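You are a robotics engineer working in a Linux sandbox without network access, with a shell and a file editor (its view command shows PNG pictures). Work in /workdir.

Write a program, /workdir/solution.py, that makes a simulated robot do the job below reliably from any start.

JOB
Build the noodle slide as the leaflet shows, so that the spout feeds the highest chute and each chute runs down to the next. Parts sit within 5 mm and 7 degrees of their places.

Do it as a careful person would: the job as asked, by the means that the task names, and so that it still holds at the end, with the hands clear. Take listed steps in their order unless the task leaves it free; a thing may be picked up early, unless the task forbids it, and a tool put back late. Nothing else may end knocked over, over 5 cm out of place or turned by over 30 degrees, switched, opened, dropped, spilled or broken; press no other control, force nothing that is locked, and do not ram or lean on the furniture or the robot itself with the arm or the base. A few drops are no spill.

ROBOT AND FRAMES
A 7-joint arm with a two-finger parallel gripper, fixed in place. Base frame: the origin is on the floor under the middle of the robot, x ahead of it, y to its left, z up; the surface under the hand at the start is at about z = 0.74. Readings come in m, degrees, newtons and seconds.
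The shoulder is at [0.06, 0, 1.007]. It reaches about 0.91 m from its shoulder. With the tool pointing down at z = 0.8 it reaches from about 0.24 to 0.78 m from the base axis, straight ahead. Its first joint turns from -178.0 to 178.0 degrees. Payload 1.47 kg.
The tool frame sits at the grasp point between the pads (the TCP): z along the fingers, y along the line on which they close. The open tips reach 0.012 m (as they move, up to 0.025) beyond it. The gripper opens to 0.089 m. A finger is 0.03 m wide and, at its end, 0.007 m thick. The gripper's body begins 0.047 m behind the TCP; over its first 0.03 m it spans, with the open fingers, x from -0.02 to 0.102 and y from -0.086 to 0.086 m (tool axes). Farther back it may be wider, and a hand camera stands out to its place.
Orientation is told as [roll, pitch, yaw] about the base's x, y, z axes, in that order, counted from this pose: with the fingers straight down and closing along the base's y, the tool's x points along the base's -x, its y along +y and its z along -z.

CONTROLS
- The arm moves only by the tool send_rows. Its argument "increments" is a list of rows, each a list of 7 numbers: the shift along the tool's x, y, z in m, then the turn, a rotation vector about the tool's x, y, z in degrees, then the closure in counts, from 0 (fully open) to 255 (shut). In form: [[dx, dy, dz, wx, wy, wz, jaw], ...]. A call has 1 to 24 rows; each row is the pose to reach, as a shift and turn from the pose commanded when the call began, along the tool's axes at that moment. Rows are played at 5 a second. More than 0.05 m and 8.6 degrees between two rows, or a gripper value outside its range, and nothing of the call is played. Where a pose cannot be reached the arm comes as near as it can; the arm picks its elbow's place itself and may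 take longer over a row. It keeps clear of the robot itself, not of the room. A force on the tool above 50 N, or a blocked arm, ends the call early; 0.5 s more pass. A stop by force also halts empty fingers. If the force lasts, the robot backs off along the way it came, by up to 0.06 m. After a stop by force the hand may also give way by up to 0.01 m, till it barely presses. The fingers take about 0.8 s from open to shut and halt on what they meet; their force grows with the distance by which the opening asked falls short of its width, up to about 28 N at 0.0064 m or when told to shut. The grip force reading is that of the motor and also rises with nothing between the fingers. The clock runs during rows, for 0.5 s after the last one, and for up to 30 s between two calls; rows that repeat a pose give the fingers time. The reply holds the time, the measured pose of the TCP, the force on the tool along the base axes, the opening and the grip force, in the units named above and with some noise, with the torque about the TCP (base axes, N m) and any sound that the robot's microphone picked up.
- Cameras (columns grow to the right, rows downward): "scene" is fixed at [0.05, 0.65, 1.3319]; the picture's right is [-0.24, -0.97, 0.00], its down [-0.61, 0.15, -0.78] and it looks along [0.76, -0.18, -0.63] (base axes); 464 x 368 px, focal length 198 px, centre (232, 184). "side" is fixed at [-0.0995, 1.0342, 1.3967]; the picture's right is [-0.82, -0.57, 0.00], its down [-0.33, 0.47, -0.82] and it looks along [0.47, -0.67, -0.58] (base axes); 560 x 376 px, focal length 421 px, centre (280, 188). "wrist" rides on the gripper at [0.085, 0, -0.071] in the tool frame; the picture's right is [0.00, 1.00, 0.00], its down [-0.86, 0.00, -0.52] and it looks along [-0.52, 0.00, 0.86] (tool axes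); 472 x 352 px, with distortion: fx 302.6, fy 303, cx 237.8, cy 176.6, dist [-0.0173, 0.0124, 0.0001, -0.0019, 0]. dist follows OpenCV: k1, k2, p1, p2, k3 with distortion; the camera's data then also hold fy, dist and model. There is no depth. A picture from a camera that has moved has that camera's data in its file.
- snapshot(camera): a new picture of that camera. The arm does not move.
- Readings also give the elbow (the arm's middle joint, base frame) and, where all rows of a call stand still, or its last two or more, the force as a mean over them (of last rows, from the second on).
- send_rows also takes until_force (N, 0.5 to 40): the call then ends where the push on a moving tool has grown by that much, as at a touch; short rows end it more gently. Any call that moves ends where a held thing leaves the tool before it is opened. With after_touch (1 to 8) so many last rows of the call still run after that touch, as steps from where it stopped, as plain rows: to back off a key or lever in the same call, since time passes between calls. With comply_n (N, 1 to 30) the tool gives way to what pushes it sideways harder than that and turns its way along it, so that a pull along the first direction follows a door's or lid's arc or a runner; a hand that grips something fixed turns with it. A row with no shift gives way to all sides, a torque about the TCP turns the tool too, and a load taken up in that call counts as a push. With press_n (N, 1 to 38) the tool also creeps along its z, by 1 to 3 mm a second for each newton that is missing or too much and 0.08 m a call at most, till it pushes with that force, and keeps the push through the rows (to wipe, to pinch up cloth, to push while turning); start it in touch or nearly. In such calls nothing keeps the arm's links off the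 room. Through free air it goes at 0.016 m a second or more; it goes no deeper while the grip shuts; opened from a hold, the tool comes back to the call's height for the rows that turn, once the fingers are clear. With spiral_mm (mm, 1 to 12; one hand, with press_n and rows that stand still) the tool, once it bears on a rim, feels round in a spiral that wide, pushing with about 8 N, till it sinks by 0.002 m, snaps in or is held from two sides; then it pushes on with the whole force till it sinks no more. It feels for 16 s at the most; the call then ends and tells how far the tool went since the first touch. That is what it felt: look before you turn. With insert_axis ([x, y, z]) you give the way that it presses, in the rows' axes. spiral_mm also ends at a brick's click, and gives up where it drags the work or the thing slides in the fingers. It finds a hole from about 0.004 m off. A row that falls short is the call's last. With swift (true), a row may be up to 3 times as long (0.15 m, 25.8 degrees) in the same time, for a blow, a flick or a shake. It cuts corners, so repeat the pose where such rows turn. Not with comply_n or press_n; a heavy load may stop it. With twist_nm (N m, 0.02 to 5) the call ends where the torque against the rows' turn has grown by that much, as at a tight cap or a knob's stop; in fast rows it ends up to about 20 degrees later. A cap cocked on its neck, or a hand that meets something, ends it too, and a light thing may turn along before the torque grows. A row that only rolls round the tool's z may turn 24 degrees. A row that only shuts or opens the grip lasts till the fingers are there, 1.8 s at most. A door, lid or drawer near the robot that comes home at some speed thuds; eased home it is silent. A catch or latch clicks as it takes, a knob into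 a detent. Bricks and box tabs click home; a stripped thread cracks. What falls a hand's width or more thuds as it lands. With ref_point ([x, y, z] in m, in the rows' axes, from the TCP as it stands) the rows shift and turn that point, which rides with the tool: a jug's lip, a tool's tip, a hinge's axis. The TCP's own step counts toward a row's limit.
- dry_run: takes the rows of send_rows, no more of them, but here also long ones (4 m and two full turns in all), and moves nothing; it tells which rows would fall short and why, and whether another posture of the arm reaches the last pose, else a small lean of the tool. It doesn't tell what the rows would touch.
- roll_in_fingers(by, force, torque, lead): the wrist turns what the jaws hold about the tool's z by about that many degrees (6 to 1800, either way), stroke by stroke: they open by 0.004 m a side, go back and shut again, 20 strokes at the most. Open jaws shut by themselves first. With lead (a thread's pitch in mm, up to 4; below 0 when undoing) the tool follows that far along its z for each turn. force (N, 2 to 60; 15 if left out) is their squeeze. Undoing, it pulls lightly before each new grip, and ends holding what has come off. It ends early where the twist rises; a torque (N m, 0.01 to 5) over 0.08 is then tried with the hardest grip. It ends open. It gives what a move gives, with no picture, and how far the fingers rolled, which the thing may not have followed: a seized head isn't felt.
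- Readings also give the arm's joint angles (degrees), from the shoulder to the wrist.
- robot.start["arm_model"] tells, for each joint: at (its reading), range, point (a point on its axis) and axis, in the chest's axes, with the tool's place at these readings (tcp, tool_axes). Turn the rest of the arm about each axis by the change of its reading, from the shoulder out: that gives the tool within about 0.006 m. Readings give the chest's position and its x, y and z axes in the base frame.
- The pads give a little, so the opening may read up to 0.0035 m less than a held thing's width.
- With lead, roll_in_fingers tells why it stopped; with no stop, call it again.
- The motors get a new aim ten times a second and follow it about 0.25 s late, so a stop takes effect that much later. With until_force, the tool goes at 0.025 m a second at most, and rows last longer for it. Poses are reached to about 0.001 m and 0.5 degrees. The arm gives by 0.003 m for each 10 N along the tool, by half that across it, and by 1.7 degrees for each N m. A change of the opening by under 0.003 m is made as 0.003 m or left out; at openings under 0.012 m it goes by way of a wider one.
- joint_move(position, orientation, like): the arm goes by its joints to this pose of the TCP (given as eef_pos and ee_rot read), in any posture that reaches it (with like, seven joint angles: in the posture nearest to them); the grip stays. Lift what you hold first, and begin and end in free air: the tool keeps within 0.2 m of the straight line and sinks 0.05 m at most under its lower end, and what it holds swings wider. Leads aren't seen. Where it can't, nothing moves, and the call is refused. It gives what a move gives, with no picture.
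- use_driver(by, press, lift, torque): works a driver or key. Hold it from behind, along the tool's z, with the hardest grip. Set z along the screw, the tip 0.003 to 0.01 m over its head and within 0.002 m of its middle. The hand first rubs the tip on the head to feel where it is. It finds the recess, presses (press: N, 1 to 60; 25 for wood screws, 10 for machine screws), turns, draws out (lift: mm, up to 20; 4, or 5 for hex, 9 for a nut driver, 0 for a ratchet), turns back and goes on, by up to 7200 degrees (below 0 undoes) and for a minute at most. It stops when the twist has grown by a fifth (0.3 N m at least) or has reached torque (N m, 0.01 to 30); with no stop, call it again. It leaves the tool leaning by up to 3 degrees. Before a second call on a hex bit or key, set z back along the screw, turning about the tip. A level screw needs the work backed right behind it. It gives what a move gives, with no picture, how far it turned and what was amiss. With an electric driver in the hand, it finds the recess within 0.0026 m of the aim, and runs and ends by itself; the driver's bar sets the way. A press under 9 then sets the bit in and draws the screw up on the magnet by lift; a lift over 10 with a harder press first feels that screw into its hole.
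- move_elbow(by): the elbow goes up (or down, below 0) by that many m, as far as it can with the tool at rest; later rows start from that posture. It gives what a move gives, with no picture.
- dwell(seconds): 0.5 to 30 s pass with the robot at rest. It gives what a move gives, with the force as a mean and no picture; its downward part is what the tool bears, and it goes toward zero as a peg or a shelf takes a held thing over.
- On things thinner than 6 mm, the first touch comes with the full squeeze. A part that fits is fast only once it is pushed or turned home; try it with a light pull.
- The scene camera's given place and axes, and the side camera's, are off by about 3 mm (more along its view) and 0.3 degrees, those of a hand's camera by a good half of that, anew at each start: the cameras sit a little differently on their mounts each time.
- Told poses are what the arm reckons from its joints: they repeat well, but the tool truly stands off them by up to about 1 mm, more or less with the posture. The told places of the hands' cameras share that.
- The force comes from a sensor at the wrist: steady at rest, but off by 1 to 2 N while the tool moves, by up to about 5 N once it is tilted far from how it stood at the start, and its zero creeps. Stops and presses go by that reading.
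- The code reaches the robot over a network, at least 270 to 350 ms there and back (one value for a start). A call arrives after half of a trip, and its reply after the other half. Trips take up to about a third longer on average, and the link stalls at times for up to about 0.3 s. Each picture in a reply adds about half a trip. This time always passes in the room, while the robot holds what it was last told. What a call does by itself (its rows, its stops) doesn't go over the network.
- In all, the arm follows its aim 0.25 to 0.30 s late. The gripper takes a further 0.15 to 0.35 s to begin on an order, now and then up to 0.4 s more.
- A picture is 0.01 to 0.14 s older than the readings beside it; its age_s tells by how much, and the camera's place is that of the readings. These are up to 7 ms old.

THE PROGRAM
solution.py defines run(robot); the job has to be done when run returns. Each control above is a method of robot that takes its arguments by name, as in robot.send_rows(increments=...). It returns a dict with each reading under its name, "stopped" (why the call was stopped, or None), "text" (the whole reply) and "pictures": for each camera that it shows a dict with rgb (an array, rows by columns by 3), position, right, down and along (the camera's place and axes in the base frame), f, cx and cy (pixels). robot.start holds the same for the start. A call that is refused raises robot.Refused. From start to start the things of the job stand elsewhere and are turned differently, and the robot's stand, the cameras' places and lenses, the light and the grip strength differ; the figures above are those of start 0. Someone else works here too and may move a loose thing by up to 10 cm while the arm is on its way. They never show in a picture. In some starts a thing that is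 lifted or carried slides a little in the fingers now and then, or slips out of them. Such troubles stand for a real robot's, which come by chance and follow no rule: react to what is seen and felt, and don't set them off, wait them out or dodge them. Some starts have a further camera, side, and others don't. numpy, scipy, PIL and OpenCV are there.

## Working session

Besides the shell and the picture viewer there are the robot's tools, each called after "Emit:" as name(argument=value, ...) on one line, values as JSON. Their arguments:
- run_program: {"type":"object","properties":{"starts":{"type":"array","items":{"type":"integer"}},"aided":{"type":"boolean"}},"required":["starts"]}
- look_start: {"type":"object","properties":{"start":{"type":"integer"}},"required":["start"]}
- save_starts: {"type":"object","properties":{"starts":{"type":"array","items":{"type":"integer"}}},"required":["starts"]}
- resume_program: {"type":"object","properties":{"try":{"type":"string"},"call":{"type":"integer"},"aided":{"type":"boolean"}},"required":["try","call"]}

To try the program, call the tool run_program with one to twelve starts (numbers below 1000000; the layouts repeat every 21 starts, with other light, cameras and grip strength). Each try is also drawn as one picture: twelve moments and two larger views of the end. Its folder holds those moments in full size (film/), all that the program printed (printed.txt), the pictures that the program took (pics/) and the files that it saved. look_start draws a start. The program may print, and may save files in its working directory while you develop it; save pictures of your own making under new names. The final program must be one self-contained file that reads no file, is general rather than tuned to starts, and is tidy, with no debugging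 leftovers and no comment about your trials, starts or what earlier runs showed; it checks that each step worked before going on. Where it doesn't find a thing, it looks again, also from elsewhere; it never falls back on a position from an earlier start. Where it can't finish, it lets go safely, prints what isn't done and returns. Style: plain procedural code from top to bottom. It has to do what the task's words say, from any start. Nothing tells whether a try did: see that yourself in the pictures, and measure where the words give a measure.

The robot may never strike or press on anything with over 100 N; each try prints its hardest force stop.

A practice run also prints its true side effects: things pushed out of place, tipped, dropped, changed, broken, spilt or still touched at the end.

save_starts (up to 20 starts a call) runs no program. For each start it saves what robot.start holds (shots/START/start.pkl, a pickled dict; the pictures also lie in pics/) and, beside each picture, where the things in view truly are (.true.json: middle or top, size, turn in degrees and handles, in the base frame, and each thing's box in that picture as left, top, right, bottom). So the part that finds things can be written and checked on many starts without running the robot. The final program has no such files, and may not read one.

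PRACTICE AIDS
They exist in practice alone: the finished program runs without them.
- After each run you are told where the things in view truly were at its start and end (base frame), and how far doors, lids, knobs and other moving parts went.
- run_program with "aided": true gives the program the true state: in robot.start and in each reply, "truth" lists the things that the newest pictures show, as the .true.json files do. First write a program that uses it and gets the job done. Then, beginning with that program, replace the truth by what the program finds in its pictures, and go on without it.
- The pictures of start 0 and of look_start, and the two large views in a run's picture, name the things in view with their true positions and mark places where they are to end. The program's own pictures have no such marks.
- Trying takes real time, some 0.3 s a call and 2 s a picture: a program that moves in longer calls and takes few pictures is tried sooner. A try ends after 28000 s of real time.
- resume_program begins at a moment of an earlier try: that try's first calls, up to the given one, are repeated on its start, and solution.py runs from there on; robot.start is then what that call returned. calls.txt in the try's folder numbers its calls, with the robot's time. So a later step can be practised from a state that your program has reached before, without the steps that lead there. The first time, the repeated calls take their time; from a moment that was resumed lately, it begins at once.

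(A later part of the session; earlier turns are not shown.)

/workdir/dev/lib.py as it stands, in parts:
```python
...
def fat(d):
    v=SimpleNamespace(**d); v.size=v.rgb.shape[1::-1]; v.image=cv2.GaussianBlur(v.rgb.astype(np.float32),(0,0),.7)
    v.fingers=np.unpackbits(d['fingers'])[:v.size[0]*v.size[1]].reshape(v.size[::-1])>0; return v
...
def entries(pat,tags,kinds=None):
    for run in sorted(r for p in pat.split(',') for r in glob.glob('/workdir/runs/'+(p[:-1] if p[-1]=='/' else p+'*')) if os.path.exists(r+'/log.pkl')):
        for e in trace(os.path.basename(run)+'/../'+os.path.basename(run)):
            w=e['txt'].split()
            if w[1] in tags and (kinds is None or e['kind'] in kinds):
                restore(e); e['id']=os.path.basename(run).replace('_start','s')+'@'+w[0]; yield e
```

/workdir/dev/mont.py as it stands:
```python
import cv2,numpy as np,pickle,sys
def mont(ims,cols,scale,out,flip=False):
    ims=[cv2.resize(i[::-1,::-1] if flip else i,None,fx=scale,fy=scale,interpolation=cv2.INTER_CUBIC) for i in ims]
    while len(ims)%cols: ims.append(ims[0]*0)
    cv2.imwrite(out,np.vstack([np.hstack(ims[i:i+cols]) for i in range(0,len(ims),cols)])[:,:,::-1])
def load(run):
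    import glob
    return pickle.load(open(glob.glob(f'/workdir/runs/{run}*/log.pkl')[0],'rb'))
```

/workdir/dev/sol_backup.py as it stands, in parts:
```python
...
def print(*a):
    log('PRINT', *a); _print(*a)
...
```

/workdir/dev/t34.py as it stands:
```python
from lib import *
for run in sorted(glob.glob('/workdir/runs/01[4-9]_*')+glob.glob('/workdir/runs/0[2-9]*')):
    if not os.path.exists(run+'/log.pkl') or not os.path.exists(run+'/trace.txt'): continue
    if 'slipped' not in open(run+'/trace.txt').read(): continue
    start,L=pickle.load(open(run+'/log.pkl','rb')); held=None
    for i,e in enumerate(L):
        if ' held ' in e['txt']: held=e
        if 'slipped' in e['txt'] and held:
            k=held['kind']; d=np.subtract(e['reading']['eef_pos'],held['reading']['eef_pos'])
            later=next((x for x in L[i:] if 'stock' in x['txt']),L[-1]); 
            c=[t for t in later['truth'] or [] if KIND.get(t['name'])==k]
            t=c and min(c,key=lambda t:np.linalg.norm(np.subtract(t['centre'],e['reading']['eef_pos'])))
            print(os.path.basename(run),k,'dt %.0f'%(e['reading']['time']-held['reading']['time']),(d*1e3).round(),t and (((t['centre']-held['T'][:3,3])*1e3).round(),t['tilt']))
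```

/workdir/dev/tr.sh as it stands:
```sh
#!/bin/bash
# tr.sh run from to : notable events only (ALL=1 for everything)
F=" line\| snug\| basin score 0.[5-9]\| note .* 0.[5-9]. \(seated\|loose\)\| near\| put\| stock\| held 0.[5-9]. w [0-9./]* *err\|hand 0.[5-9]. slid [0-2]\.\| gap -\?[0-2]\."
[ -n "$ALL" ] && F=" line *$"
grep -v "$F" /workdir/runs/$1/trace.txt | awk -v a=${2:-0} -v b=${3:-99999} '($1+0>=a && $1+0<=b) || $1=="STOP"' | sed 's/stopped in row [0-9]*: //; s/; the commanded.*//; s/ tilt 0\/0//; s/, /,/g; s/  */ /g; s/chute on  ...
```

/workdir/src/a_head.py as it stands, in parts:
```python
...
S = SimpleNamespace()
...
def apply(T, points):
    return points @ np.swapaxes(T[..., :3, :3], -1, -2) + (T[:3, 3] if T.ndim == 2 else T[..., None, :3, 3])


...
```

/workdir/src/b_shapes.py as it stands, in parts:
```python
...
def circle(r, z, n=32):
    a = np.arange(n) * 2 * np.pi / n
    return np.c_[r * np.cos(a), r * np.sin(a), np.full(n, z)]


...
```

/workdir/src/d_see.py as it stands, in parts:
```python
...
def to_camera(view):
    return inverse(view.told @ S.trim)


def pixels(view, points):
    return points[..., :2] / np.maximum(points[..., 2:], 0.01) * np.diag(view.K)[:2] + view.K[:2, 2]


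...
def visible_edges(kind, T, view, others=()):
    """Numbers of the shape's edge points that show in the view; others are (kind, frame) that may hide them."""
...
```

Emit:
run_program(starts=[21,23,26,28,29,30,31,32,34,35,37,38], aided=true)

```text
start 21: the program ran to its end; ended at 740 s after 319 calls; force stops 0; side effects: none; picture: runs/020_start21/film.png
truly, at the start (base frame, m): short post middle [0.636, 0.111, 0.772], turned -49.0 degrees; bamboo chute middle [0.325, 0.698, 0.766], turned -62.0 degrees; medium post middle [0.337, 0.078, 0.794], turned 129.0 degrees; bamboo chute middle [0.482, 0.619, 0.766], turned -7.0 degrees; tall post middle [0.513, 0.139, 0.815], turned 102.0 degrees; bamboo chute middle [0.55, 0.718, 0.766], turned -21.0 degrees; noodle strainer middle [0.332, 0.206, 0.764], turned -155.0 degrees; water pump middle [0.51, 0.217, 0.767], turned -139.0 degrees; riser pipe middle [0.438, 0.118, 0.823], turned 2.0 degrees; spout head middle [0.332, 0.4, 0.756], turned -176.0 degrees; plate hoop middle [0.33, -0.015, 0.776], turned -180.0 degrees; plate hoop middle [0.382, -0.015, 0.776], turned -180.0 degrees; slide basin middle [0.495, 0.425, 0.755], turned -90.0 degrees; plate hoop middle [0.434, -0.015, 0.776], turned -180.0 degrees; plate hoop middle [0.486, -0.015, 0.776], turned -180.0 degrees; plate hoop middle [0.538, -0.015, 0.776], turned -180.0 degrees
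truly, at the end (base frame, m): short post middle [0.427, 0.395, 0.785], turned -90.0 degrees; bamboo chute middle [0.427, 0.394, 0.829], turned 90.0 degrees; medium post middle [0.505, 0.345, 0.806], turned -179.0 degrees; bamboo chute middle [0.506, 0.346, 0.872], turned -180.0 degrees; tall post middle [0.56, 0.425, 0.828], turned 88.0 degrees; bamboo chute middle [0.56, 0.426, 0.915], turned -90.0 degrees; noodle strainer middle [0.437, 0.486, 0.771], turned -154.0 degrees; water pump middle [0.559, 0.527, 0.774], turned -90.0 degrees; riser pipe middle [0.559, 0.527, 0.87], turned 0.0 degrees; spout head middle [0.559, 0.509, 0.955], turned -90.0 degrees; slide basin middle [0.495, 0.425, 0.755], turned -90.0 degrees; leaflet middle [0.786, 0.324, 0.873], turned -88.0 degrees
no way to put down the chute
no way to put down the chute
no way to put down the chute
the noodle slide is built
cpu 210

start 23: the program ran to its end; ended at 590 s after 264 calls; force stops 0; side effects: none; picture: runs/020_start23/film.png
truly, at the start (base frame, m): short post middle [0.284, -0.098, 0.772], turned -41.0 degrees; bamboo chute middle [0.606, 0.172, 0.766], turned 13.0 degrees; medium post middle [0.486, -0.272, 0.794], turned 118.0 degrees; bamboo chute middle [0.764, 0.147, 0.766], turned -114.0 degrees; tall post middle [0.519, -0.377, 0.815], turned 94.0 degrees; bamboo chute middle [0.877, 0.053, 0.766], turned 154.0 degrees; noodle strainer middle [0.515, 0.086, 0.764], turned -160.0 degrees; water pump middle [0.357, -0.125, 0.767], turned -5.0 degrees; riser pipe middle [0.407, -0.327, 0.823], turned -177.0 degrees; spout head middle [0.444, 0.021, 0.756], turned -51.0 degrees; slide basin middle [0.615, -0.085, 0.755], turned -135.0 degrees
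truly, at the end (base frame, m): short post middle [0.546, -0.058, 0.785], turned -45.0 degrees; bamboo chute middle [0.546, -0.059, 0.829], turned 45.0 degrees; medium post middle [0.565, -0.149, 0.806], turned 135.0 degrees; bamboo chute middle [0.566, -0.15, 0.872], turned 135.0 degrees; tall post middle [0.661, -0.131, 0.828], turned 136.0 degrees; bamboo chute middle [0.662, -0.13, 0.915], turned -135.0 degrees; noodle strainer middle [0.615, -0.002, 0.771], turned 112.0 degrees; water pump middle [0.732, -0.059, 0.774], turned 45.0 degrees; riser pipe middle [0.732, -0.059, 0.87], turned -134.0 degrees; spout head middle [0.719, -0.072, 0.955], turned -135.0 degrees; slide basin middle [0.615, -0.085, 0.755], turned -135.0 degrees; leaflet middle [0.802, -0.289, 0.873], turned -130.0 degrees
no way to put down the spout
no way to put down the spout
no way to put down the spout
no way to put down the spout
no way to put down the spout
no way to put down the spout
no way to put down the spout
the noodle slide is built
cpu 150

start 26: the program ran to its end; ended at 575 s after 269 calls; force stops 0; side effects: none; picture: runs/020_start26/film.png
truly, at the start (base frame, m): short post middle [0.643, 0.02, 0.772], turned -109.0 degrees; bamboo chute middle [0.291, 0.388, 0.766], turned -64.0 degrees; medium post middle [0.457, 0.05, 0.794], turned -83.0 degrees; bamboo chute middle [0.468, 0.588, 0.766], turned -89.0 degrees; tall post middle [0.523, 0.092, 0.815], turned 153.0 degrees; bamboo chute middle [0.686, 0.552, 0.766], turned 178.0 degrees; noodle strainer middle [0.341, 0.124, 0.764], turned 47.0 degrees; water pump middle [0.335, 0.046, 0.767], turned -173.0 degrees; riser pipe middle [0.283, 0.264, 0.823], turned -80.0 degrees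; spout head middle [0.333, 0.528, 0.756], turned -39.0 degrees; plate hoop middle [0.486, -0.115, 0.776], turned -180.0 degrees; plate hoop middle [0.434, -0.115, 0.776], turned -180.0 degrees; plate hoop middle [0.538, -0.115, 0.776], turned -180.0 degrees; drip board middle [0.49, -0.37, 0.752], turned -90.0 degrees; plate hoop middle [0.382, -0.115, 0.776], turned -180.0 degrees; peg tip middle [0.325, -0.24, 0.751], turned 90.0 degrees
truly, at the end (base frame, m): short post middle [0.427, 0.295, 0.785], turned 0.0 degrees; bamboo chute middle [0.427, 0.294, 0.829], turned 90.0 degrees; medium post middle [0.505, 0.245, 0.806], turned -90.0 degrees; bamboo chute middle [0.506, 0.245, 0.872], turned -180.0 degrees; tall post middle [0.56, 0.325, 0.828], turned -179.0 degrees; bamboo chute middle [0.56, 0.326, 0.915], turned -90.0 degrees; noodle strainer middle [0.438, 0.385, 0.771], turned 132.0 degrees; water pump middle [0.56, 0.427, 0.774], turned 180.0 degrees; riser pipe middle [0.56, 0.427, 0.87], turned -90.0 degrees; spout head middle [0.56, 0.409, 0.955], turned -90.0 degrees; leaflet middle [0.734, 0.279, 0.873], turned -88.0 degrees; slide basin middle [0.495, 0.325, 0.755], turned -90.0 degrees
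the fingers met something at the spout
the noodle slide is built
cpu 145

start 28: the program ran to its end; ended at 885 s after 382 calls; force stops 0; side effects: none; picture: runs/020_start28/film.png
truly, at the start (base frame, m): short post middle [0.74, 0.076, 0.772], turned 57.0 degrees; bamboo chute middle [0.362, 0.619, 0.766], turned 107.0 degrees; medium post middle [0.628, 0.052, 0.794], turned -167.0 degrees; bamboo chute middle [0.525, 0.571, 0.766], turned -96.0 degrees; tall post middle [0.696, 0.162, 0.815], turned -60.0 degrees; bamboo chute middle [0.676, 0.569, 0.766], turned 102.0 degrees; noodle strainer middle [0.363, 0.484, 0.764], turned -35.0 degrees; water pump middle [0.431, 0.059, 0.767], turned 31.0 degrees; riser pipe middle [0.34, 0.06, 0.823], turned 33.0 degrees; spout head middle [0.379, 0.385, 0.756], turned 67.0 degrees; slide basin middle [0.545, 0.325, 0.755], turned -90.0 degrees
truly, at the end (base frame, m): short post middle [0.477, 0.295, 0.785], turned 90.0 degrees; bamboo chute middle [0.477, 0.294, 0.829], turned 90.0 degrees; medium post middle [0.555, 0.245, 0.806], turned -180.0 degrees; bamboo chute middle [0.556, 0.246, 0.872], turned 180.0 degrees; tall post middle [0.61, 0.325, 0.828], turned 2.0 degrees; bamboo chute middle [0.61, 0.326, 0.915], turned -90.0 degrees; noodle strainer middle [0.486, 0.385, 0.771], turned -118.0 degrees; water pump middle [0.609, 0.427, 0.774], turned 90.0 degrees; riser pipe middle [0.609, 0.427, 0.87], turned 0.0 degrees; spout head middle [0.61, 0.409, 0.955], turned -89.0 degrees; slide basin middle [0.545, 0.325, 0.755], turned -90.0 degrees; leaflet middle [0.847, 0.411, 0.873], turned -87.0 degrees
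no way to put down the spout
no way to put down the spout
no way to put down the spout
no way to put down the spout
no way to put down the spout
no way to put down the spout
no way to put down the spout
no spout in sight
no way to take the spout
no spout in sight
no way to take the spout
the noodle slide is built
cpu 247

start 29: the program ran to its end; ended at 506 s after 237 calls; force stops 0; side effects: none; picture: runs/020_start29/film.png
truly, at the start (base frame, m): short post middle [0.27, 0.395, 0.772], turned 90.0 degrees; bamboo chute middle [0.414, 0.53, 0.766], turned 161.0 degrees; medium post middle [0.31, 0.078, 0.794], turned -179.0 degrees; bamboo chute middle [0.286, 0.532, 0.766], turned 86.0 degrees; tall post middle [0.49, 0.038, 0.815], turned -123.0 degrees; bamboo chute middle [0.41, 0.651, 0.766], turned 7.0 degrees; noodle strainer middle [0.29, 0.152, 0.764], turned 3.0 degrees; water pump middle [0.249, 0.277, 0.767], turned 7.0 degrees; riser pipe middle [0.431, 0.101, 0.823], turned -75.0 degrees; spout head middle [0.208, 0.11, 0.756], turned -97.0 degrees; slide basin middle [0.445, 0.325, 0.755], turned -90.0 degrees
truly, at the end (base frame, m): short post middle [0.377, 0.295, 0.785], turned 90.0 degrees; bamboo chute middle [0.456, 0.245, 0.872], turned 180.0 degrees; medium post middle [0.455, 0.245, 0.806], turned 180.0 degrees; bamboo chute middle [0.377, 0.295, 0.829], turned 90.0 degrees; tall post middle [0.51, 0.325, 0.828], turned -90.0 degrees; bamboo chute middle [0.51, 0.327, 0.915], turned -90.0 degrees; noodle strainer middle [0.386, 0.385, 0.771], turned -86.0 degrees; water pump middle [0.51, 0.427, 0.774], turned 0.0 degrees; riser pipe middle [0.51, 0.427, 0.87], turned -92.0 degrees; spout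 head middle [0.51, 0.409, 0.955], turned -90.0 degrees; leaflet middle [0.738, 0.37, 0.873], turned -81.0 degrees; slide basin middle [0.445, 0.325, 0.755], turned -90.0 degrees
the noodle slide is built
cpu 111

start 30: the program ran to its end; ended at 1184 s after 438 calls; force stops 0; side effects: none; picture: runs/020_start30/film.png
truly, at the start (base frame, m): short post middle [0.728, 0.201, 0.772], turned 162.0 degrees; bamboo chute middle [0.392, 0.684, 0.766], turned 121.0 degrees; medium post middle [0.427, 0.117, 0.794], turned 43.0 degrees; bamboo chute middle [0.593, 0.632, 0.766], turned -84.0 degrees; tall post middle [0.555, 0.098, 0.815], turned -160.0 degrees; bamboo chute middle [0.526, 0.662, 0.766], turned 92.0 degrees; noodle strainer middle [0.418, 0.411, 0.764], turned -72.0 degrees; water pump middle [0.744, 0.107, 0.767], turned -34.0 degrees; riser pipe middle [0.572, 0.167, 0.823], turned -135.0 degrees; spout head middle [0.466, 0.187, 0.756], turned -36.0 degrees; plate hoop middle [0.43, -0.065, 0.776], turned -180.0 degrees; plate hoop middle [0.482, -0.065, 0.776], turned -180.0 degrees; peg tip middle [0.425, -0.19, 0.751], turned 90.0 degrees; plate hoop middle [0.534, -0.065, 0.776], turned -180.0 degrees; peg tip middle [0.425, -0.245, 0.751], turned 90.0 degrees; plate hoop middle [0.586, -0.065, 0.776], turned -180.0 degrees
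truly, at the end (base frame, m): short post middle [0.527, 0.345, 0.785], turned 180.0 degrees; bamboo chute middle [0.527, 0.344, 0.829], turned 90.0 degrees; medium post middle [0.605, 0.295, 0.806], turned 91.0 degrees; bamboo chute middle [0.606, 0.296, 0.872], turned 179.0 degrees; tall post middle [0.66, 0.375, 0.828], turned 179.0 degrees; bamboo chute middle [0.542, 0.659, 0.758], turned 70.0 degrees; noodle strainer middle [0.537, 0.435, 0.771], turned -77.0 degrees; water pump middle [0.66, 0.477, 0.774], turned 0.0 degrees; riser pipe middle [0.572, 0.167, 0.823], turned -135.0 degrees; spout head middle [0.466, 0.187, 0.756], turned -36.0 degrees; plate hoop middle [0.43, -0.065, 0.776], turned -180.0 degrees; plate hoop middle [0.482, -0.065, 0.776], turned -180.0 degrees; plate hoop middle [0.534, -0.065, 0.776], turned -180.0 degrees; plate hoop middle [0.586, -0.065, 0.776], turned -180.0 degrees
the part slipped out of the fingers
the chute is not where it was
the chute is not where it was
no chute in sight
no way to take the chute
no way to take the chute
no way to take the chute
no way to take the chute
no chute in sight
no way to take the chute
no chute in sight
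not done: chute on the tall post, riser, spout
cpu 431

start 31: the program crashed; ended at 503 s after 233 calls; force stops 0; side effects: none; picture: runs/020_start31/film.png
truly, at the start (base frame, m): short post middle [0.61, 0.084, 0.772], turned -93.0 degrees; bamboo chute middle [0.39, 0.447, 0.766], turned -91.0 degrees; medium post middle [0.388, 0.203, 0.794], turned 53.0 degrees; bamboo chute middle [0.469, 0.565, 0.766], turned -88.0 degrees; tall post middle [0.677, 0.154, 0.815], turned 90.0 degrees; bamboo chute middle [0.596, 0.562, 0.766], turned -117.0 degrees; noodle strainer middle [0.317, 0.549, 0.764], turned -15.0 degrees; water pump middle [0.35, 0.083, 0.767], turned 31.0 degrees; riser pipe middle [0.512, 0.078, 0.823], turned 100.0 degrees; spout head middle [0.4, 0.0, 0.756], turned -46.0 degrees; slide basin middle [0.545, 0.325, 0.755], turned -90.0 degrees
truly, at the end (base frame, m): short post middle [0.477, 0.295, 0.785], turned -90.0 degrees; bamboo chute middle [0.477, 0.294, 0.829], turned 90.0 degrees; medium post middle [0.555, 0.245, 0.806], turned 90.0 degrees; bamboo chute middle [0.61, 0.326, 0.915], turned -90.0 degrees; tall post middle [0.61, 0.325, 0.828], turned 89.0 degrees; bamboo chute middle [0.556, 0.245, 0.872], turned -180.0 degrees; noodle strainer middle [0.486, 0.386, 0.771], turned -26.0 degrees; water pump middle [0.61, 0.427, 0.774], turned 90.0 degrees; riser pipe middle [0.436, 0.027, 0.754], turned -95.0 degrees; spout head middle [0.401, -0.01, 0.756], turned -41.0 degrees; slide basin middle [0.545, 0.325, 0.755], turned -90.0 degrees
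the fingers missed the chute
the part slipped out of the fingers
cpu 106
Traceback (most recent call last):
  File "solution.py", line 1441, in run
    try: _run(_Robot(robot))
         ~~~~^^^^^^^^^^^^^^^
  File "solution.py", line 1382, in run
    take_stock(tool()[:3, 3] if S.focus is None else S.focus)
    ~~~~~~~~~~^^^^^^^^^^^^^^^^^^^^^^^^^^^^^^^^^^^^^^^^^^^^^^^
  File "solution.py", line 1133, in take_stock
    if search_parts(views, True):
       ~~~~~~~~~~~~^^^^^^^^^^^^^
  File "solution.py", line 1073, in search_parts
    for kind, T in locate(kinds, views, things()[2:], toppled, seeds):
                   ~~~~~~^^^^^^^^^^^^^^^^^^^^^^^^^^^^^^^^^^^^^^^^^^^^
  File "solution.py", line 751, in locate
    fresh = (guess for guess in guesses(kind, shares, [(0, 0)] + RESTS[kind] * toppled) if not overlaps(kind, guess[1], known))
                                ~~~~~~~^^^^^^^^^^^^^^^^^^^^^^^^^^^^^^^^^^^^^^^^^^^^^^^^
  File "solution.py", line 685, in guesses
    cv2.scaleAdd(padded[colour, k, j:j + GRID[1], i:i + GRID[0]], weight, score, score)
    ~~~~~~~~~~~~^^^^^^^^^^^^^^^^^^^^^^^^^^^^^^^^^^^^^^^^^^^^^^^^^^^^^^^^^^^^^^^^^^^^^^^
cv2.error: OpenCV(4.12.0) /io/opencv/modules/core/src/matmul.dispatch.cpp:657: error: (-215:Assertion failed) src1.size == src2.size in function 'scaleAdd'

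start 32: the program ran to its end; ended at 562 s after 268 calls; force stops 0; side effects: none; picture: runs/020_start32/film.png
truly, at the start (base frame, m): short post middle [0.276, 0.154, 0.772], turned 81.0 degrees; bamboo chute middle [0.36, 0.665, 0.766], turned 145.0 degrees; medium post middle [0.541, 0.179, 0.794], turned -168.0 degrees; bamboo chute middle [0.49, 0.633, 0.766], turned -83.0 degrees; tall post middle [0.537, 0.091, 0.815], turned -68.0 degrees; bamboo chute middle [0.57, 0.612, 0.766], turned -97.0 degrees; noodle strainer middle [0.295, 0.531, 0.764], turned 75.0 degrees; water pump middle [0.377, 0.122, 0.767], turned -146.0 degrees; riser pipe middle [0.607, 0.165, 0.823], turned 10.0 degrees; spout head middle [0.302, 0.218, 0.756], turned -180.0 degrees; plate hoop middle [0.382, -0.065, 0.776], turned -180.0 degrees; plate hoop middle [0.434, -0.065, 0.776], turned -180.0 degrees; plate hoop middle [0.33, -0.065, 0.776], turned -180.0 degrees; plate hoop middle [0.486, -0.065, 0.776], turned -180.0 degrees; plate hoop middle [0.538, -0.065, 0.776], turned -180.0 degrees; slide basin middle [0.495, 0.375, 0.755], turned -90.0 degrees
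truly, at the end (base frame, m): short post middle [0.427, 0.345, 0.785], turned 90.0 degrees; bamboo chute middle [0.427, 0.343, 0.829], turned 90.0 degrees; medium post middle [0.505, 0.295, 0.806], turned -180.0 degrees; bamboo chute middle [0.56, 0.376, 0.915], turned -90.0 degrees; tall post middle [0.56, 0.375, 0.828], turned 1.0 degrees; bamboo chute middle [0.506, 0.295, 0.872], turned -180.0 degrees; noodle strainer middle [0.437, 0.434, 0.771], turned 67.0 degrees; water pump middle [0.56, 0.477, 0.774], turned -90.0 degrees; riser pipe middle [0.56, 0.477, 0.87], turned 87.0 degrees; spout head middle [0.558, 0.459, 0.955], turned -94.0 degrees; leaflet middle [0.775, 0.347, 0.873], turned -86.0 degrees; slide basin middle [0.495, 0.375, 0.755], turned -90.0 degrees; plate hoop middle [0.59, -0.065, 0.776], turned -180.0 degrees; plate hoop middle [0.538, -0.065, 0.776], turned -180.0 degrees
the fingers missed the chute
the noodle slide is built
cpu 108

start 34: the program ran to its end; ended at 508 s after 243 calls; force stops 0; side effects: none; picture: runs/020_start34/film.png
truly, at the start (base frame, m): short post middle [0.227, 0.17, 0.772], turned 30.0 degrees; bamboo chute middle [0.355, 0.682, 0.766], turned -88.0 degrees; medium post middle [0.371, 0.232, 0.794], turned -135.0 degrees; bamboo chute middle [0.269, 0.729, 0.766], turned 90.0 degrees; tall post middle [0.713, 0.215, 0.815], turned -2.0 degrees; bamboo chute middle [0.49, 0.677, 0.766], turned 59.0 degrees; noodle strainer middle [0.251, 0.531, 0.764], turned 6.0 degrees; water pump middle [0.3, 0.208, 0.767], turned 51.0 degrees; riser pipe middle [0.485, 0.116, 0.823], turned -43.0 degrees; spout head middle [0.26, 0.395, 0.756], turned 67.0 degrees; plate hoop middle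 [0.384, -0.015, 0.776], turned -180.0 degrees; plate hoop middle [0.332, -0.015, 0.776], turned -180.0 degrees; plate hoop middle [0.436, -0.015, 0.776], turned -180.0 degrees; plate hoop middle [0.28, -0.015, 0.776], turned -180.0 degrees; plate hoop middle [0.488, -0.015, 0.776], turned -180.0 degrees; plate hoop middle [0.54, -0.015, 0.776], turned -180.0 degrees
truly, at the end (base frame, m): short post middle [0.377, 0.395, 0.785], turned 0.0 degrees; bamboo chute middle [0.377, 0.394, 0.829], turned 90.0 degrees; medium post middle [0.455, 0.345, 0.806], turned -90.0 degrees; bamboo chute middle [0.456, 0.345, 0.872], turned 180.0 degrees; tall post middle [0.51, 0.425, 0.828], turned 1.0 degrees; bamboo chute middle [0.51, 0.426, 0.915], turned -89.0 degrees; noodle strainer middle [0.387, 0.485, 0.771], turned 4.0 degrees; water pump middle [0.509, 0.527, 0.774], turned 90.0 degrees; riser pipe middle [0.509, 0.527, 0.87], turned 1.0 degrees; spout head middle [0.509, 0.508, 0.955], turned -90.0 degrees; slide basin middle [0.445, 0.425, 0.755], turned -90.0 degrees; leaflet middle [0.737, 0.497, 0.873], turned -95.0 degrees; plate hoop middle [0.54, -0.015, 0.776], turned -180.0 degrees; plate hoop middle [0.488, -0.015, 0.776], turned -180.0 degrees
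the noodle slide is built
cpu 111

start 35: the program ran to its end; ended at 533 s after 259 calls; force stops 0; side effects: none; picture: runs/020_start35/film.png
truly, at the start (base frame, m): short post middle [0.312, 0.23, 0.772], turned 158.0 degrees; bamboo chute middle [0.29, 0.645, 0.766], turned -179.0 degrees; medium post middle [0.499, 0.219, 0.794], turned 96.0 degrees; bamboo chute middle [0.427, 0.7, 0.766], turned 96.0 degrees; tall post middle [0.285, 0.419, 0.815], turned 164.0 degrees; bamboo chute middle [0.601, 0.688, 0.766], turned 33.0 degrees; noodle strainer middle [0.254, 0.552, 0.764], turned 11.0 degrees; water pump middle [0.592, 0.115, 0.767], turned -19.0 degrees; riser pipe middle [0.367, 0.182, 0.823], turned 176.0 degrees; spout head middle [0.226, 0.326, 0.756], turned 13.0 degrees; slide basin middle [0.445, 0.425, 0.755], turned -90.0 degrees
truly, at the end (base frame, m): short post middle [0.377, 0.395, 0.785], turned 90.0 degrees; bamboo chute middle [0.377, 0.395, 0.829], turned 90.0 degrees; medium post middle [0.455, 0.345, 0.806], turned 91.0 degrees; bamboo chute middle [0.456, 0.345, 0.872], turned -180.0 degrees; tall post middle [0.51, 0.425, 0.828], turned 180.0 degrees; bamboo chute middle [0.51, 0.426, 0.915], turned -90.0 degrees; noodle strainer middle [0.387, 0.485, 0.771], turned 11.0 degrees; water pump middle [0.51, 0.527, 0.774], turned 0.0 degrees; riser pipe middle [0.51, 0.527, 0.87], turned 180.0 degrees; spout head middle [0.51, 0.508, 0.955], turned -90.0 degrees; slide basin middle [0.445, 0.425, 0.755], turned -90.0 degrees; leaflet middle [0.752, 0.396, 0.873], turned -94.0 degrees
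the noodle slide is built
cpu 114

start 37: the program ran to its end; ended at 667 s after 312 calls; force stops 0; side effects: none; picture: runs/020_start37/film.png
truly, at the start (base frame, m): short post middle [0.491, 0.204, 0.772], turned -99.0 degrees; bamboo chute middle [0.382, 0.672, 0.766], turned 98.0 degrees; medium post middle [0.624, 0.219, 0.794], turned 179.0 degrees; bamboo chute middle [0.473, 0.703, 0.766], turned -91.0 degrees; tall post middle [0.617, 0.111, 0.815], turned -37.0 degrees; bamboo chute middle [0.609, 0.684, 0.766], turned 177.0 degrees; noodle strainer middle [0.322, 0.503, 0.764], turned 129.0 degrees; water pump middle [0.337, 0.23, 0.767], turned 68.0 degrees; riser pipe middle [0.299, 0.399, 0.823], turned -161.0 degrees; spout head middle [0.318, 0.131, 0.756], turned -179.0 degrees; plate hoop middle [0.434, -0.015, 0.776], turned -180.0 degrees; plate hoop middle [0.486, -0.015, 0.776], turned -180.0 degrees; plate hoop middle [0.382, -0.015, 0.776], turned -180.0 degrees; plate hoop middle [0.538, -0.015, 0.776], turned -180.0 degrees; plate hoop middle [0.33, -0.015, 0.776], turned -180.0 degrees; plate hoop middle [0.59, -0.015, 0.776], turned -180.0 degrees
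truly, at the end (base frame, m): short post middle [0.427, 0.395, 0.785], turned -90.0 degrees; bamboo chute middle [0.427, 0.394, 0.829], turned 90.0 degrees; medium post middle [0.505, 0.345, 0.806], turned -178.0 degrees; bamboo chute middle [0.506, 0.345, 0.872], turned -180.0 degrees; tall post middle [0.56, 0.425, 0.828], turned 1.0 degrees; bamboo chute middle [0.56, 0.426, 0.915], turned -90.0 degrees; noodle strainer middle [0.437, 0.485, 0.771], turned 126.0 degrees; water pump middle [0.56, 0.527, 0.774], turned 90.0 degrees; riser pipe middle [0.56, 0.527, 0.87], turned 178.0 degrees; spout head middle [0.56, 0.509, 0.955], turned -91.0 degrees; slide basin middle [0.495, 0.425, 0.755], turned -90.0 degrees; leaflet middle [0.764, 0.378, 0.873], turned -89.0 degrees
no way to put down the spout
no way to put down the spout
no way to put down the spout
no way to put down the spout
no way to put down the spout
no way to put down the spout
no way to put down the spout
no way to put down the spout
no way to take the spout
the noodle slide is built
cpu 149

start 38: the program crashed; ended at 755 s after 325 calls; force stops 0; side effects: none; picture: runs/020_start38/film.png
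truly, at the start (base frame, m): short post middle [0.253, -0.448, 0.772], turned -105.0 degrees; bamboo chute middle [0.572, -0.135, 0.766], turned -140.0 degrees; medium post middle [0.386, -0.47, 0.794], turned 171.0 degrees; bamboo chute middle [0.738, -0.152, 0.766], turned -49.0 degrees; tall post middle [0.475, -0.516, 0.815], turned -153.0 degrees; bamboo chute middle [0.861, -0.23, 0.766], turned -134.0 degrees; noodle strainer middle [0.691, -0.009, 0.764], turned -164.0 degrees; water pump middle [0.445, -0.264, 0.767], turned -65.0 degrees; riser pipe middle [0.383, -0.623, 0.823], turned 111.0 degrees; spout head middle [0.319, -0.392, 0.756], turned -175.0 degrees; plate hoop middle [0.187, -0.562, 0.776], turned 135.0 degrees; plate hoop middle [0.224, -0.599, 0.776], turned 135.0 degrees; plate hoop middle [0.261, -0.636, 0.776], turned 135.0 degrees; plate hoop middle [0.298, -0.673, 0.776], turned 135.0 degrees; slide basin middle [0.615, -0.368, 0.755], turned -135.0 degrees; plate hoop middle [0.334, -0.709, 0.776], turned 135.0 degrees
truly, at the end (base frame, m): short post middle [0.546, -0.34, 0.785], turned -45.0 degrees; bamboo chute middle [0.545, -0.341, 0.829], turned 45.0 degrees; medium post middle [0.565, -0.431, 0.806], turned -136.0 degrees; bamboo chute middle [0.566, -0.432, 0.872], turned 135.0 degrees; tall post middle [0.661, -0.413, 0.828], turned -135.0 degrees; bamboo chute middle [0.662, -0.412, 0.915], turned -135.0 degrees; noodle strainer middle [0.616, -0.283, 0.771], turned -170.0 degrees; water pump middle [0.732, -0.342, 0.774], turned -45.0 degrees; riser pipe middle [0.383, -0.623, 0.823], turned 111.0 degrees; spout head middle [0.319, -0.392, 0.756], turned -175.0 degrees; slide basin middle [0.615, -0.367,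 0.755], turned -135.0 degrees; leaflet middle [0.834, -0.534, 0.873], turned -140.0 degrees
the chute does not go in
the riser is not where it was
cpu 185
Traceback (most recent call last):
  File "solution.py", line 1441, in run
    try: _run(_Robot(robot))
         ~~~~^^^^^^^^^^^^^^^
  File "solution.py", line 1382, in run
    take_stock(tool()[:3, 3] if S.focus is None else S.focus)
    ~~~~~~~~~~^^^^^^^^^^^^^^^^^^^^^^^^^^^^^^^^^^^^^^^^^^^^^^^
  File "solution.py", line 1133, in take_stock
    if search_parts(views, True):
       ~~~~~~~~~~~~^^^^^^^^^^^^^
  File "solution.py", line 1073, in search_parts
    for kind, T in locate(kinds, views, things()[2:], toppled, seeds):
                   ~~~~~~^^^^^^^^^^^^^^^^^^^^^^^^^^^^^^^^^^^^^^^^^^^^
  File "solution.py", line 751, in locate
    fresh = (guess for guess in guesses(kind, shares, [(0, 0)] + RESTS[kind] * toppled) if not overlaps(kind, guess[1], known))
                                ~~~~~~~^^^^^^^^^^^^^^^^^^^^^^^^^^^^^^^^^^^^^^^^^^^^^^^^
  File "solution.py", line 685, in guesses
    cv2.scaleAdd(padded[colour, k, j:j + GRID[1], i:i + GRID[0]], weight, score, score)
    ~~~~~~~~~~~~^^^^^^^^^^^^^^^^^^^^^^^^^^^^^^^^^^^^^^^^^^^^^^^^^^^^^^^^^^^^^^^^^^^^^^^
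cv2.error: OpenCV(4.12.0) /io/opencv/modules/core/src/matmul.dispatch.cpp:657: error: (-215:Assertion failed) src1.size == src2.size in function 'scaleAdd'
```

```bash
cd /workdir
for s in 21 23 28 37; do echo "== $s"; dev/tr.sh 020_start$s 300 | cut -c1-1700; done; cd dev; python t34.py
```

```text
== 21
 318 hand 0.49 slid 3.0 err [1,-1,1] yaw 1 tilt 1/5|334 gap 11.2|337 press 0.0: -0.3 [-0.2 -2. ]|358 == medium post seat 3.5 grip 1.1|382 hand 0.56 slid 85.6 err [16,4,-23] yaw -7 tilt 38/15|401 hand 0.53 slid 4.4 err [2,-6,-27] yaw -5 tilt 0/22|417 hand 0.64 slid 4.8 err [0,-8,-26] yaw -7 tilt 1/22|419 hand 0.62 slid 6.3 err [-1,-10,-25] yaw -9 tilt 1/21|424 gap -3.5|428 note chute 0.27 lost err [-9,-6,-4] yaw -34|454 == medium post seat 1.3 grip 0.2|495 hand 0.55 slid 3.2 err [-1,-1,2] yaw 0|516 == tall post move 10.9 grip 7.4|531 held 0.44 w 30.7/33.7 moved err [3,2,0] yaw 1 tilt 6/8|542 hand 0.62 slid 5.5 err [0,0,1] yaw 0 tilt 4/4|591 == tall post seat 1.0 grip 0.0|621 hand 0.57 slid 3.3 err [0,-2,1] yaw 0|639 basin score 0.45 310 [-0.2 -0.3 0.1] -0.1|639 == riser seat 4.6 grip 0.2|678 == spout seat 5.0 grip 2.3|705 hand 0.64 slid 3.7 err [0,-1,1] yaw -0 tilt 3/3|739 PRINT the noodle slide is built|739 end
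== 23
 317 == short post seat 0.4 grip 0.0|352 == medium post seat 1.0 grip 0.0|377 hand 0.54 slid 5.9 err [-2,0,5] yaw 0 tilt 1/0|394 gap 4.9|398 press 0.0: 4.4 [-0.3 -2. ]|406 == tall post seat 3.4 grip 1.6|454 basin score 0.40 492 [-0.2 0.2 -0.2] 0.2|454 == riser seat 2.4 grip 0.0|488 gap 9.9|492 press 0.0: -0.6 [-0.1 0. ]|500 == spout seat 2.7 grip 1.0|524 hand 0.42 slid 52.6 err [-2,-3,20] yaw 18 tilt 66/0|556 note riser 0.48 seated err [-1,-2,2] yaw -21|589 PRINT the noodle slide is built|589 end
== 28
 305 basin score 0.48 666 [ 0.4 -0. -0.4] -0.1|305 == short post seat 0.3 grip 0.2|340 basin score 0.49 260 [-0. -0.2 0.1] 0.0|340 == medium post seat 1.1 grip 0.2|363 hand 0.70 slid 3.1 err [-3,0,1] yaw -1 tilt 0/4|384 == tall post move 6.9 grip 4.6|410 hand 0.63 slid 3.1 err [-2,1,0] yaw 0|419 == tall post seat 0.7 grip 0.0|442 hand 0.56 slid 3.5 err [-2,1,0] yaw -0 tilt 1/0|463 basin score 0.42 316 [ 0.2 0.3 -0. ] 0.4|463 == riser seat 3.9 grip 0.2|504 == spout seat 3.4 grip 0.2|530 hand 0.33 slid 51.6 err [0,0,22] yaw 7 tilt 60/0|562 note riser 0.47 seated err [-2,1,2] yaw -3|600 note riser 0.46 seated err [-2,1,2] yaw 42|668 PRINT no spout in sight|688 PRINT no way to take the spout|714 note riser 0.46 seated err [3,-1,-5] yaw -3 tilt 1/0|746 note riser 0.49 seated err [-2,1,2] yaw 1|776 note riser 0.47 seated err [1,0,2] yaw -30 tilt 2/0|814 PRINT no spout in sight|829 note riser 0.45 seated err [3,-1,-5] yaw -1 tilt 1/0|829 PRINT no way to take the spout|856 note riser 0.44 seated err [3,-1,-6] yaw -18 tilt 1/0|884 PRINT the noodle slide is built|884 end
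== 37
 312 hand 0.60 slid 3.3 err [-2,1,1] yaw 0|343 == tall post move 13.9 grip 5.9|381 == tall post seat 0.4 grip 0.2|410 basin score 0.47 311 [-0.2 0.3 -0. ] 0.0|410 == riser seat 4.3 grip 0.2|447 == spout seat 4.9 grip 1.0|502 == spout seat 4.3 grip 1.0|534 hand 0.51 slid 18.0 err [3,5,14] yaw 5 tilt 3/0|571 note riser 0.47 seated err [-2,1,1] yaw 6|602 note riser 0.49 seated err [-2,1,1] yaw 5|602 note spout 0.48 loose err [-157,-556,-196] yaw 4 tilt 100/0|602 PRINT no way to take the spout|666 PRINT the noodle slide is built|666 end
019_start22 strainer dt 5 [ 0.  1. 57.] (array([11.,  4., 24.]), 0)
019_start24 pump dt 2 [ 0.  1. 18.] (array([ 3., -2., 27.]), 0)
020_start30 chute dt 6 [ 132. -240.   99.] (array([ 105., -148.,   28.]), 7)
020_start31 riser dt 11 [ 46. 101. 239.] (array([-75., -52.,  13.]), 92)
```

```bash
cd /workdir/dev && sed -i 's/\\| put\\|/\\|[0-9] put\\|/' tr.sh && cat > t37.py <<'E'
from lib import *
ims=[]
for pat,k,t0,t1 in(('020_start23/','spout',500,530),('020_start28/','spout',500,535),('020_start37/','spout',447,540),('020_start21/','chute',358,402)):
  for e in entries(pat,['held','hand'],[k]):
    if t0<=float(e['txt'].split()[0])<=t1:
        v=fat(e['view']); print(e['id'],e['txt'][5:])
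        im=cv2.resize(v.rgb,None,fx=2,fy=2,interpolation=cv2.INTER_CUBIC)
        sh=visible_edges(k,e['T'],v); P=(pixels(v,apply(to_camera(v)@e['T'],S.shapes[k].edge[sh]))+.5)*2-.5
        for q in P: cv2.circle(im,(int(round(q[0])),int(round(q[1]))),2,(255,0,0),-1)
        ims.append(im[130:704,170:774])
mont(ims,4,.62,'/workdir/v/a.png')
E
python t37.py
```

```text
020s23@516 held 0.73 w 31.3/32.0  err [-1, -1, 0] yaw -0 tilt 0/0
020s23@524 hand 0.42 slid 52.6 err [-2, -3, 20] yaw 18 tilt 66/0
020s28@520 held 0.64 w 31.3/32.0  err [-2, 0, 1] yaw -0 tilt 0/0
020s28@530 hand 0.33 slid 51.6 err [0, 0, 22] yaw 7 tilt 60/0
020s37@462 held 0.79 w 31.6/31.9  err [-2, 1, 0] yaw 0 tilt 0/0
020s37@467 hand 0.78 slid 0.9 err [-2, 1, 0] yaw 0 tilt 0/0
020s37@526 held 0.78 w 31.6/31.9  err [-1, 0, 0] yaw 1 tilt 0/0
020s37@534 hand 0.51 slid 18.0 err [3, 5, 14] yaw 5 tilt 3/0
020s21@372 held 0.57 w 39.6/40.0  err [1, -1, 1] yaw 0 tilt 0/0
020s21@382 hand 0.56 slid 85.6 err [16, 4, -23] yaw -7 tilt 38/15
020s21@401 hand 0.53 slid 4.4 err [2, -6, -27] yaw -5 tilt 0/22
```

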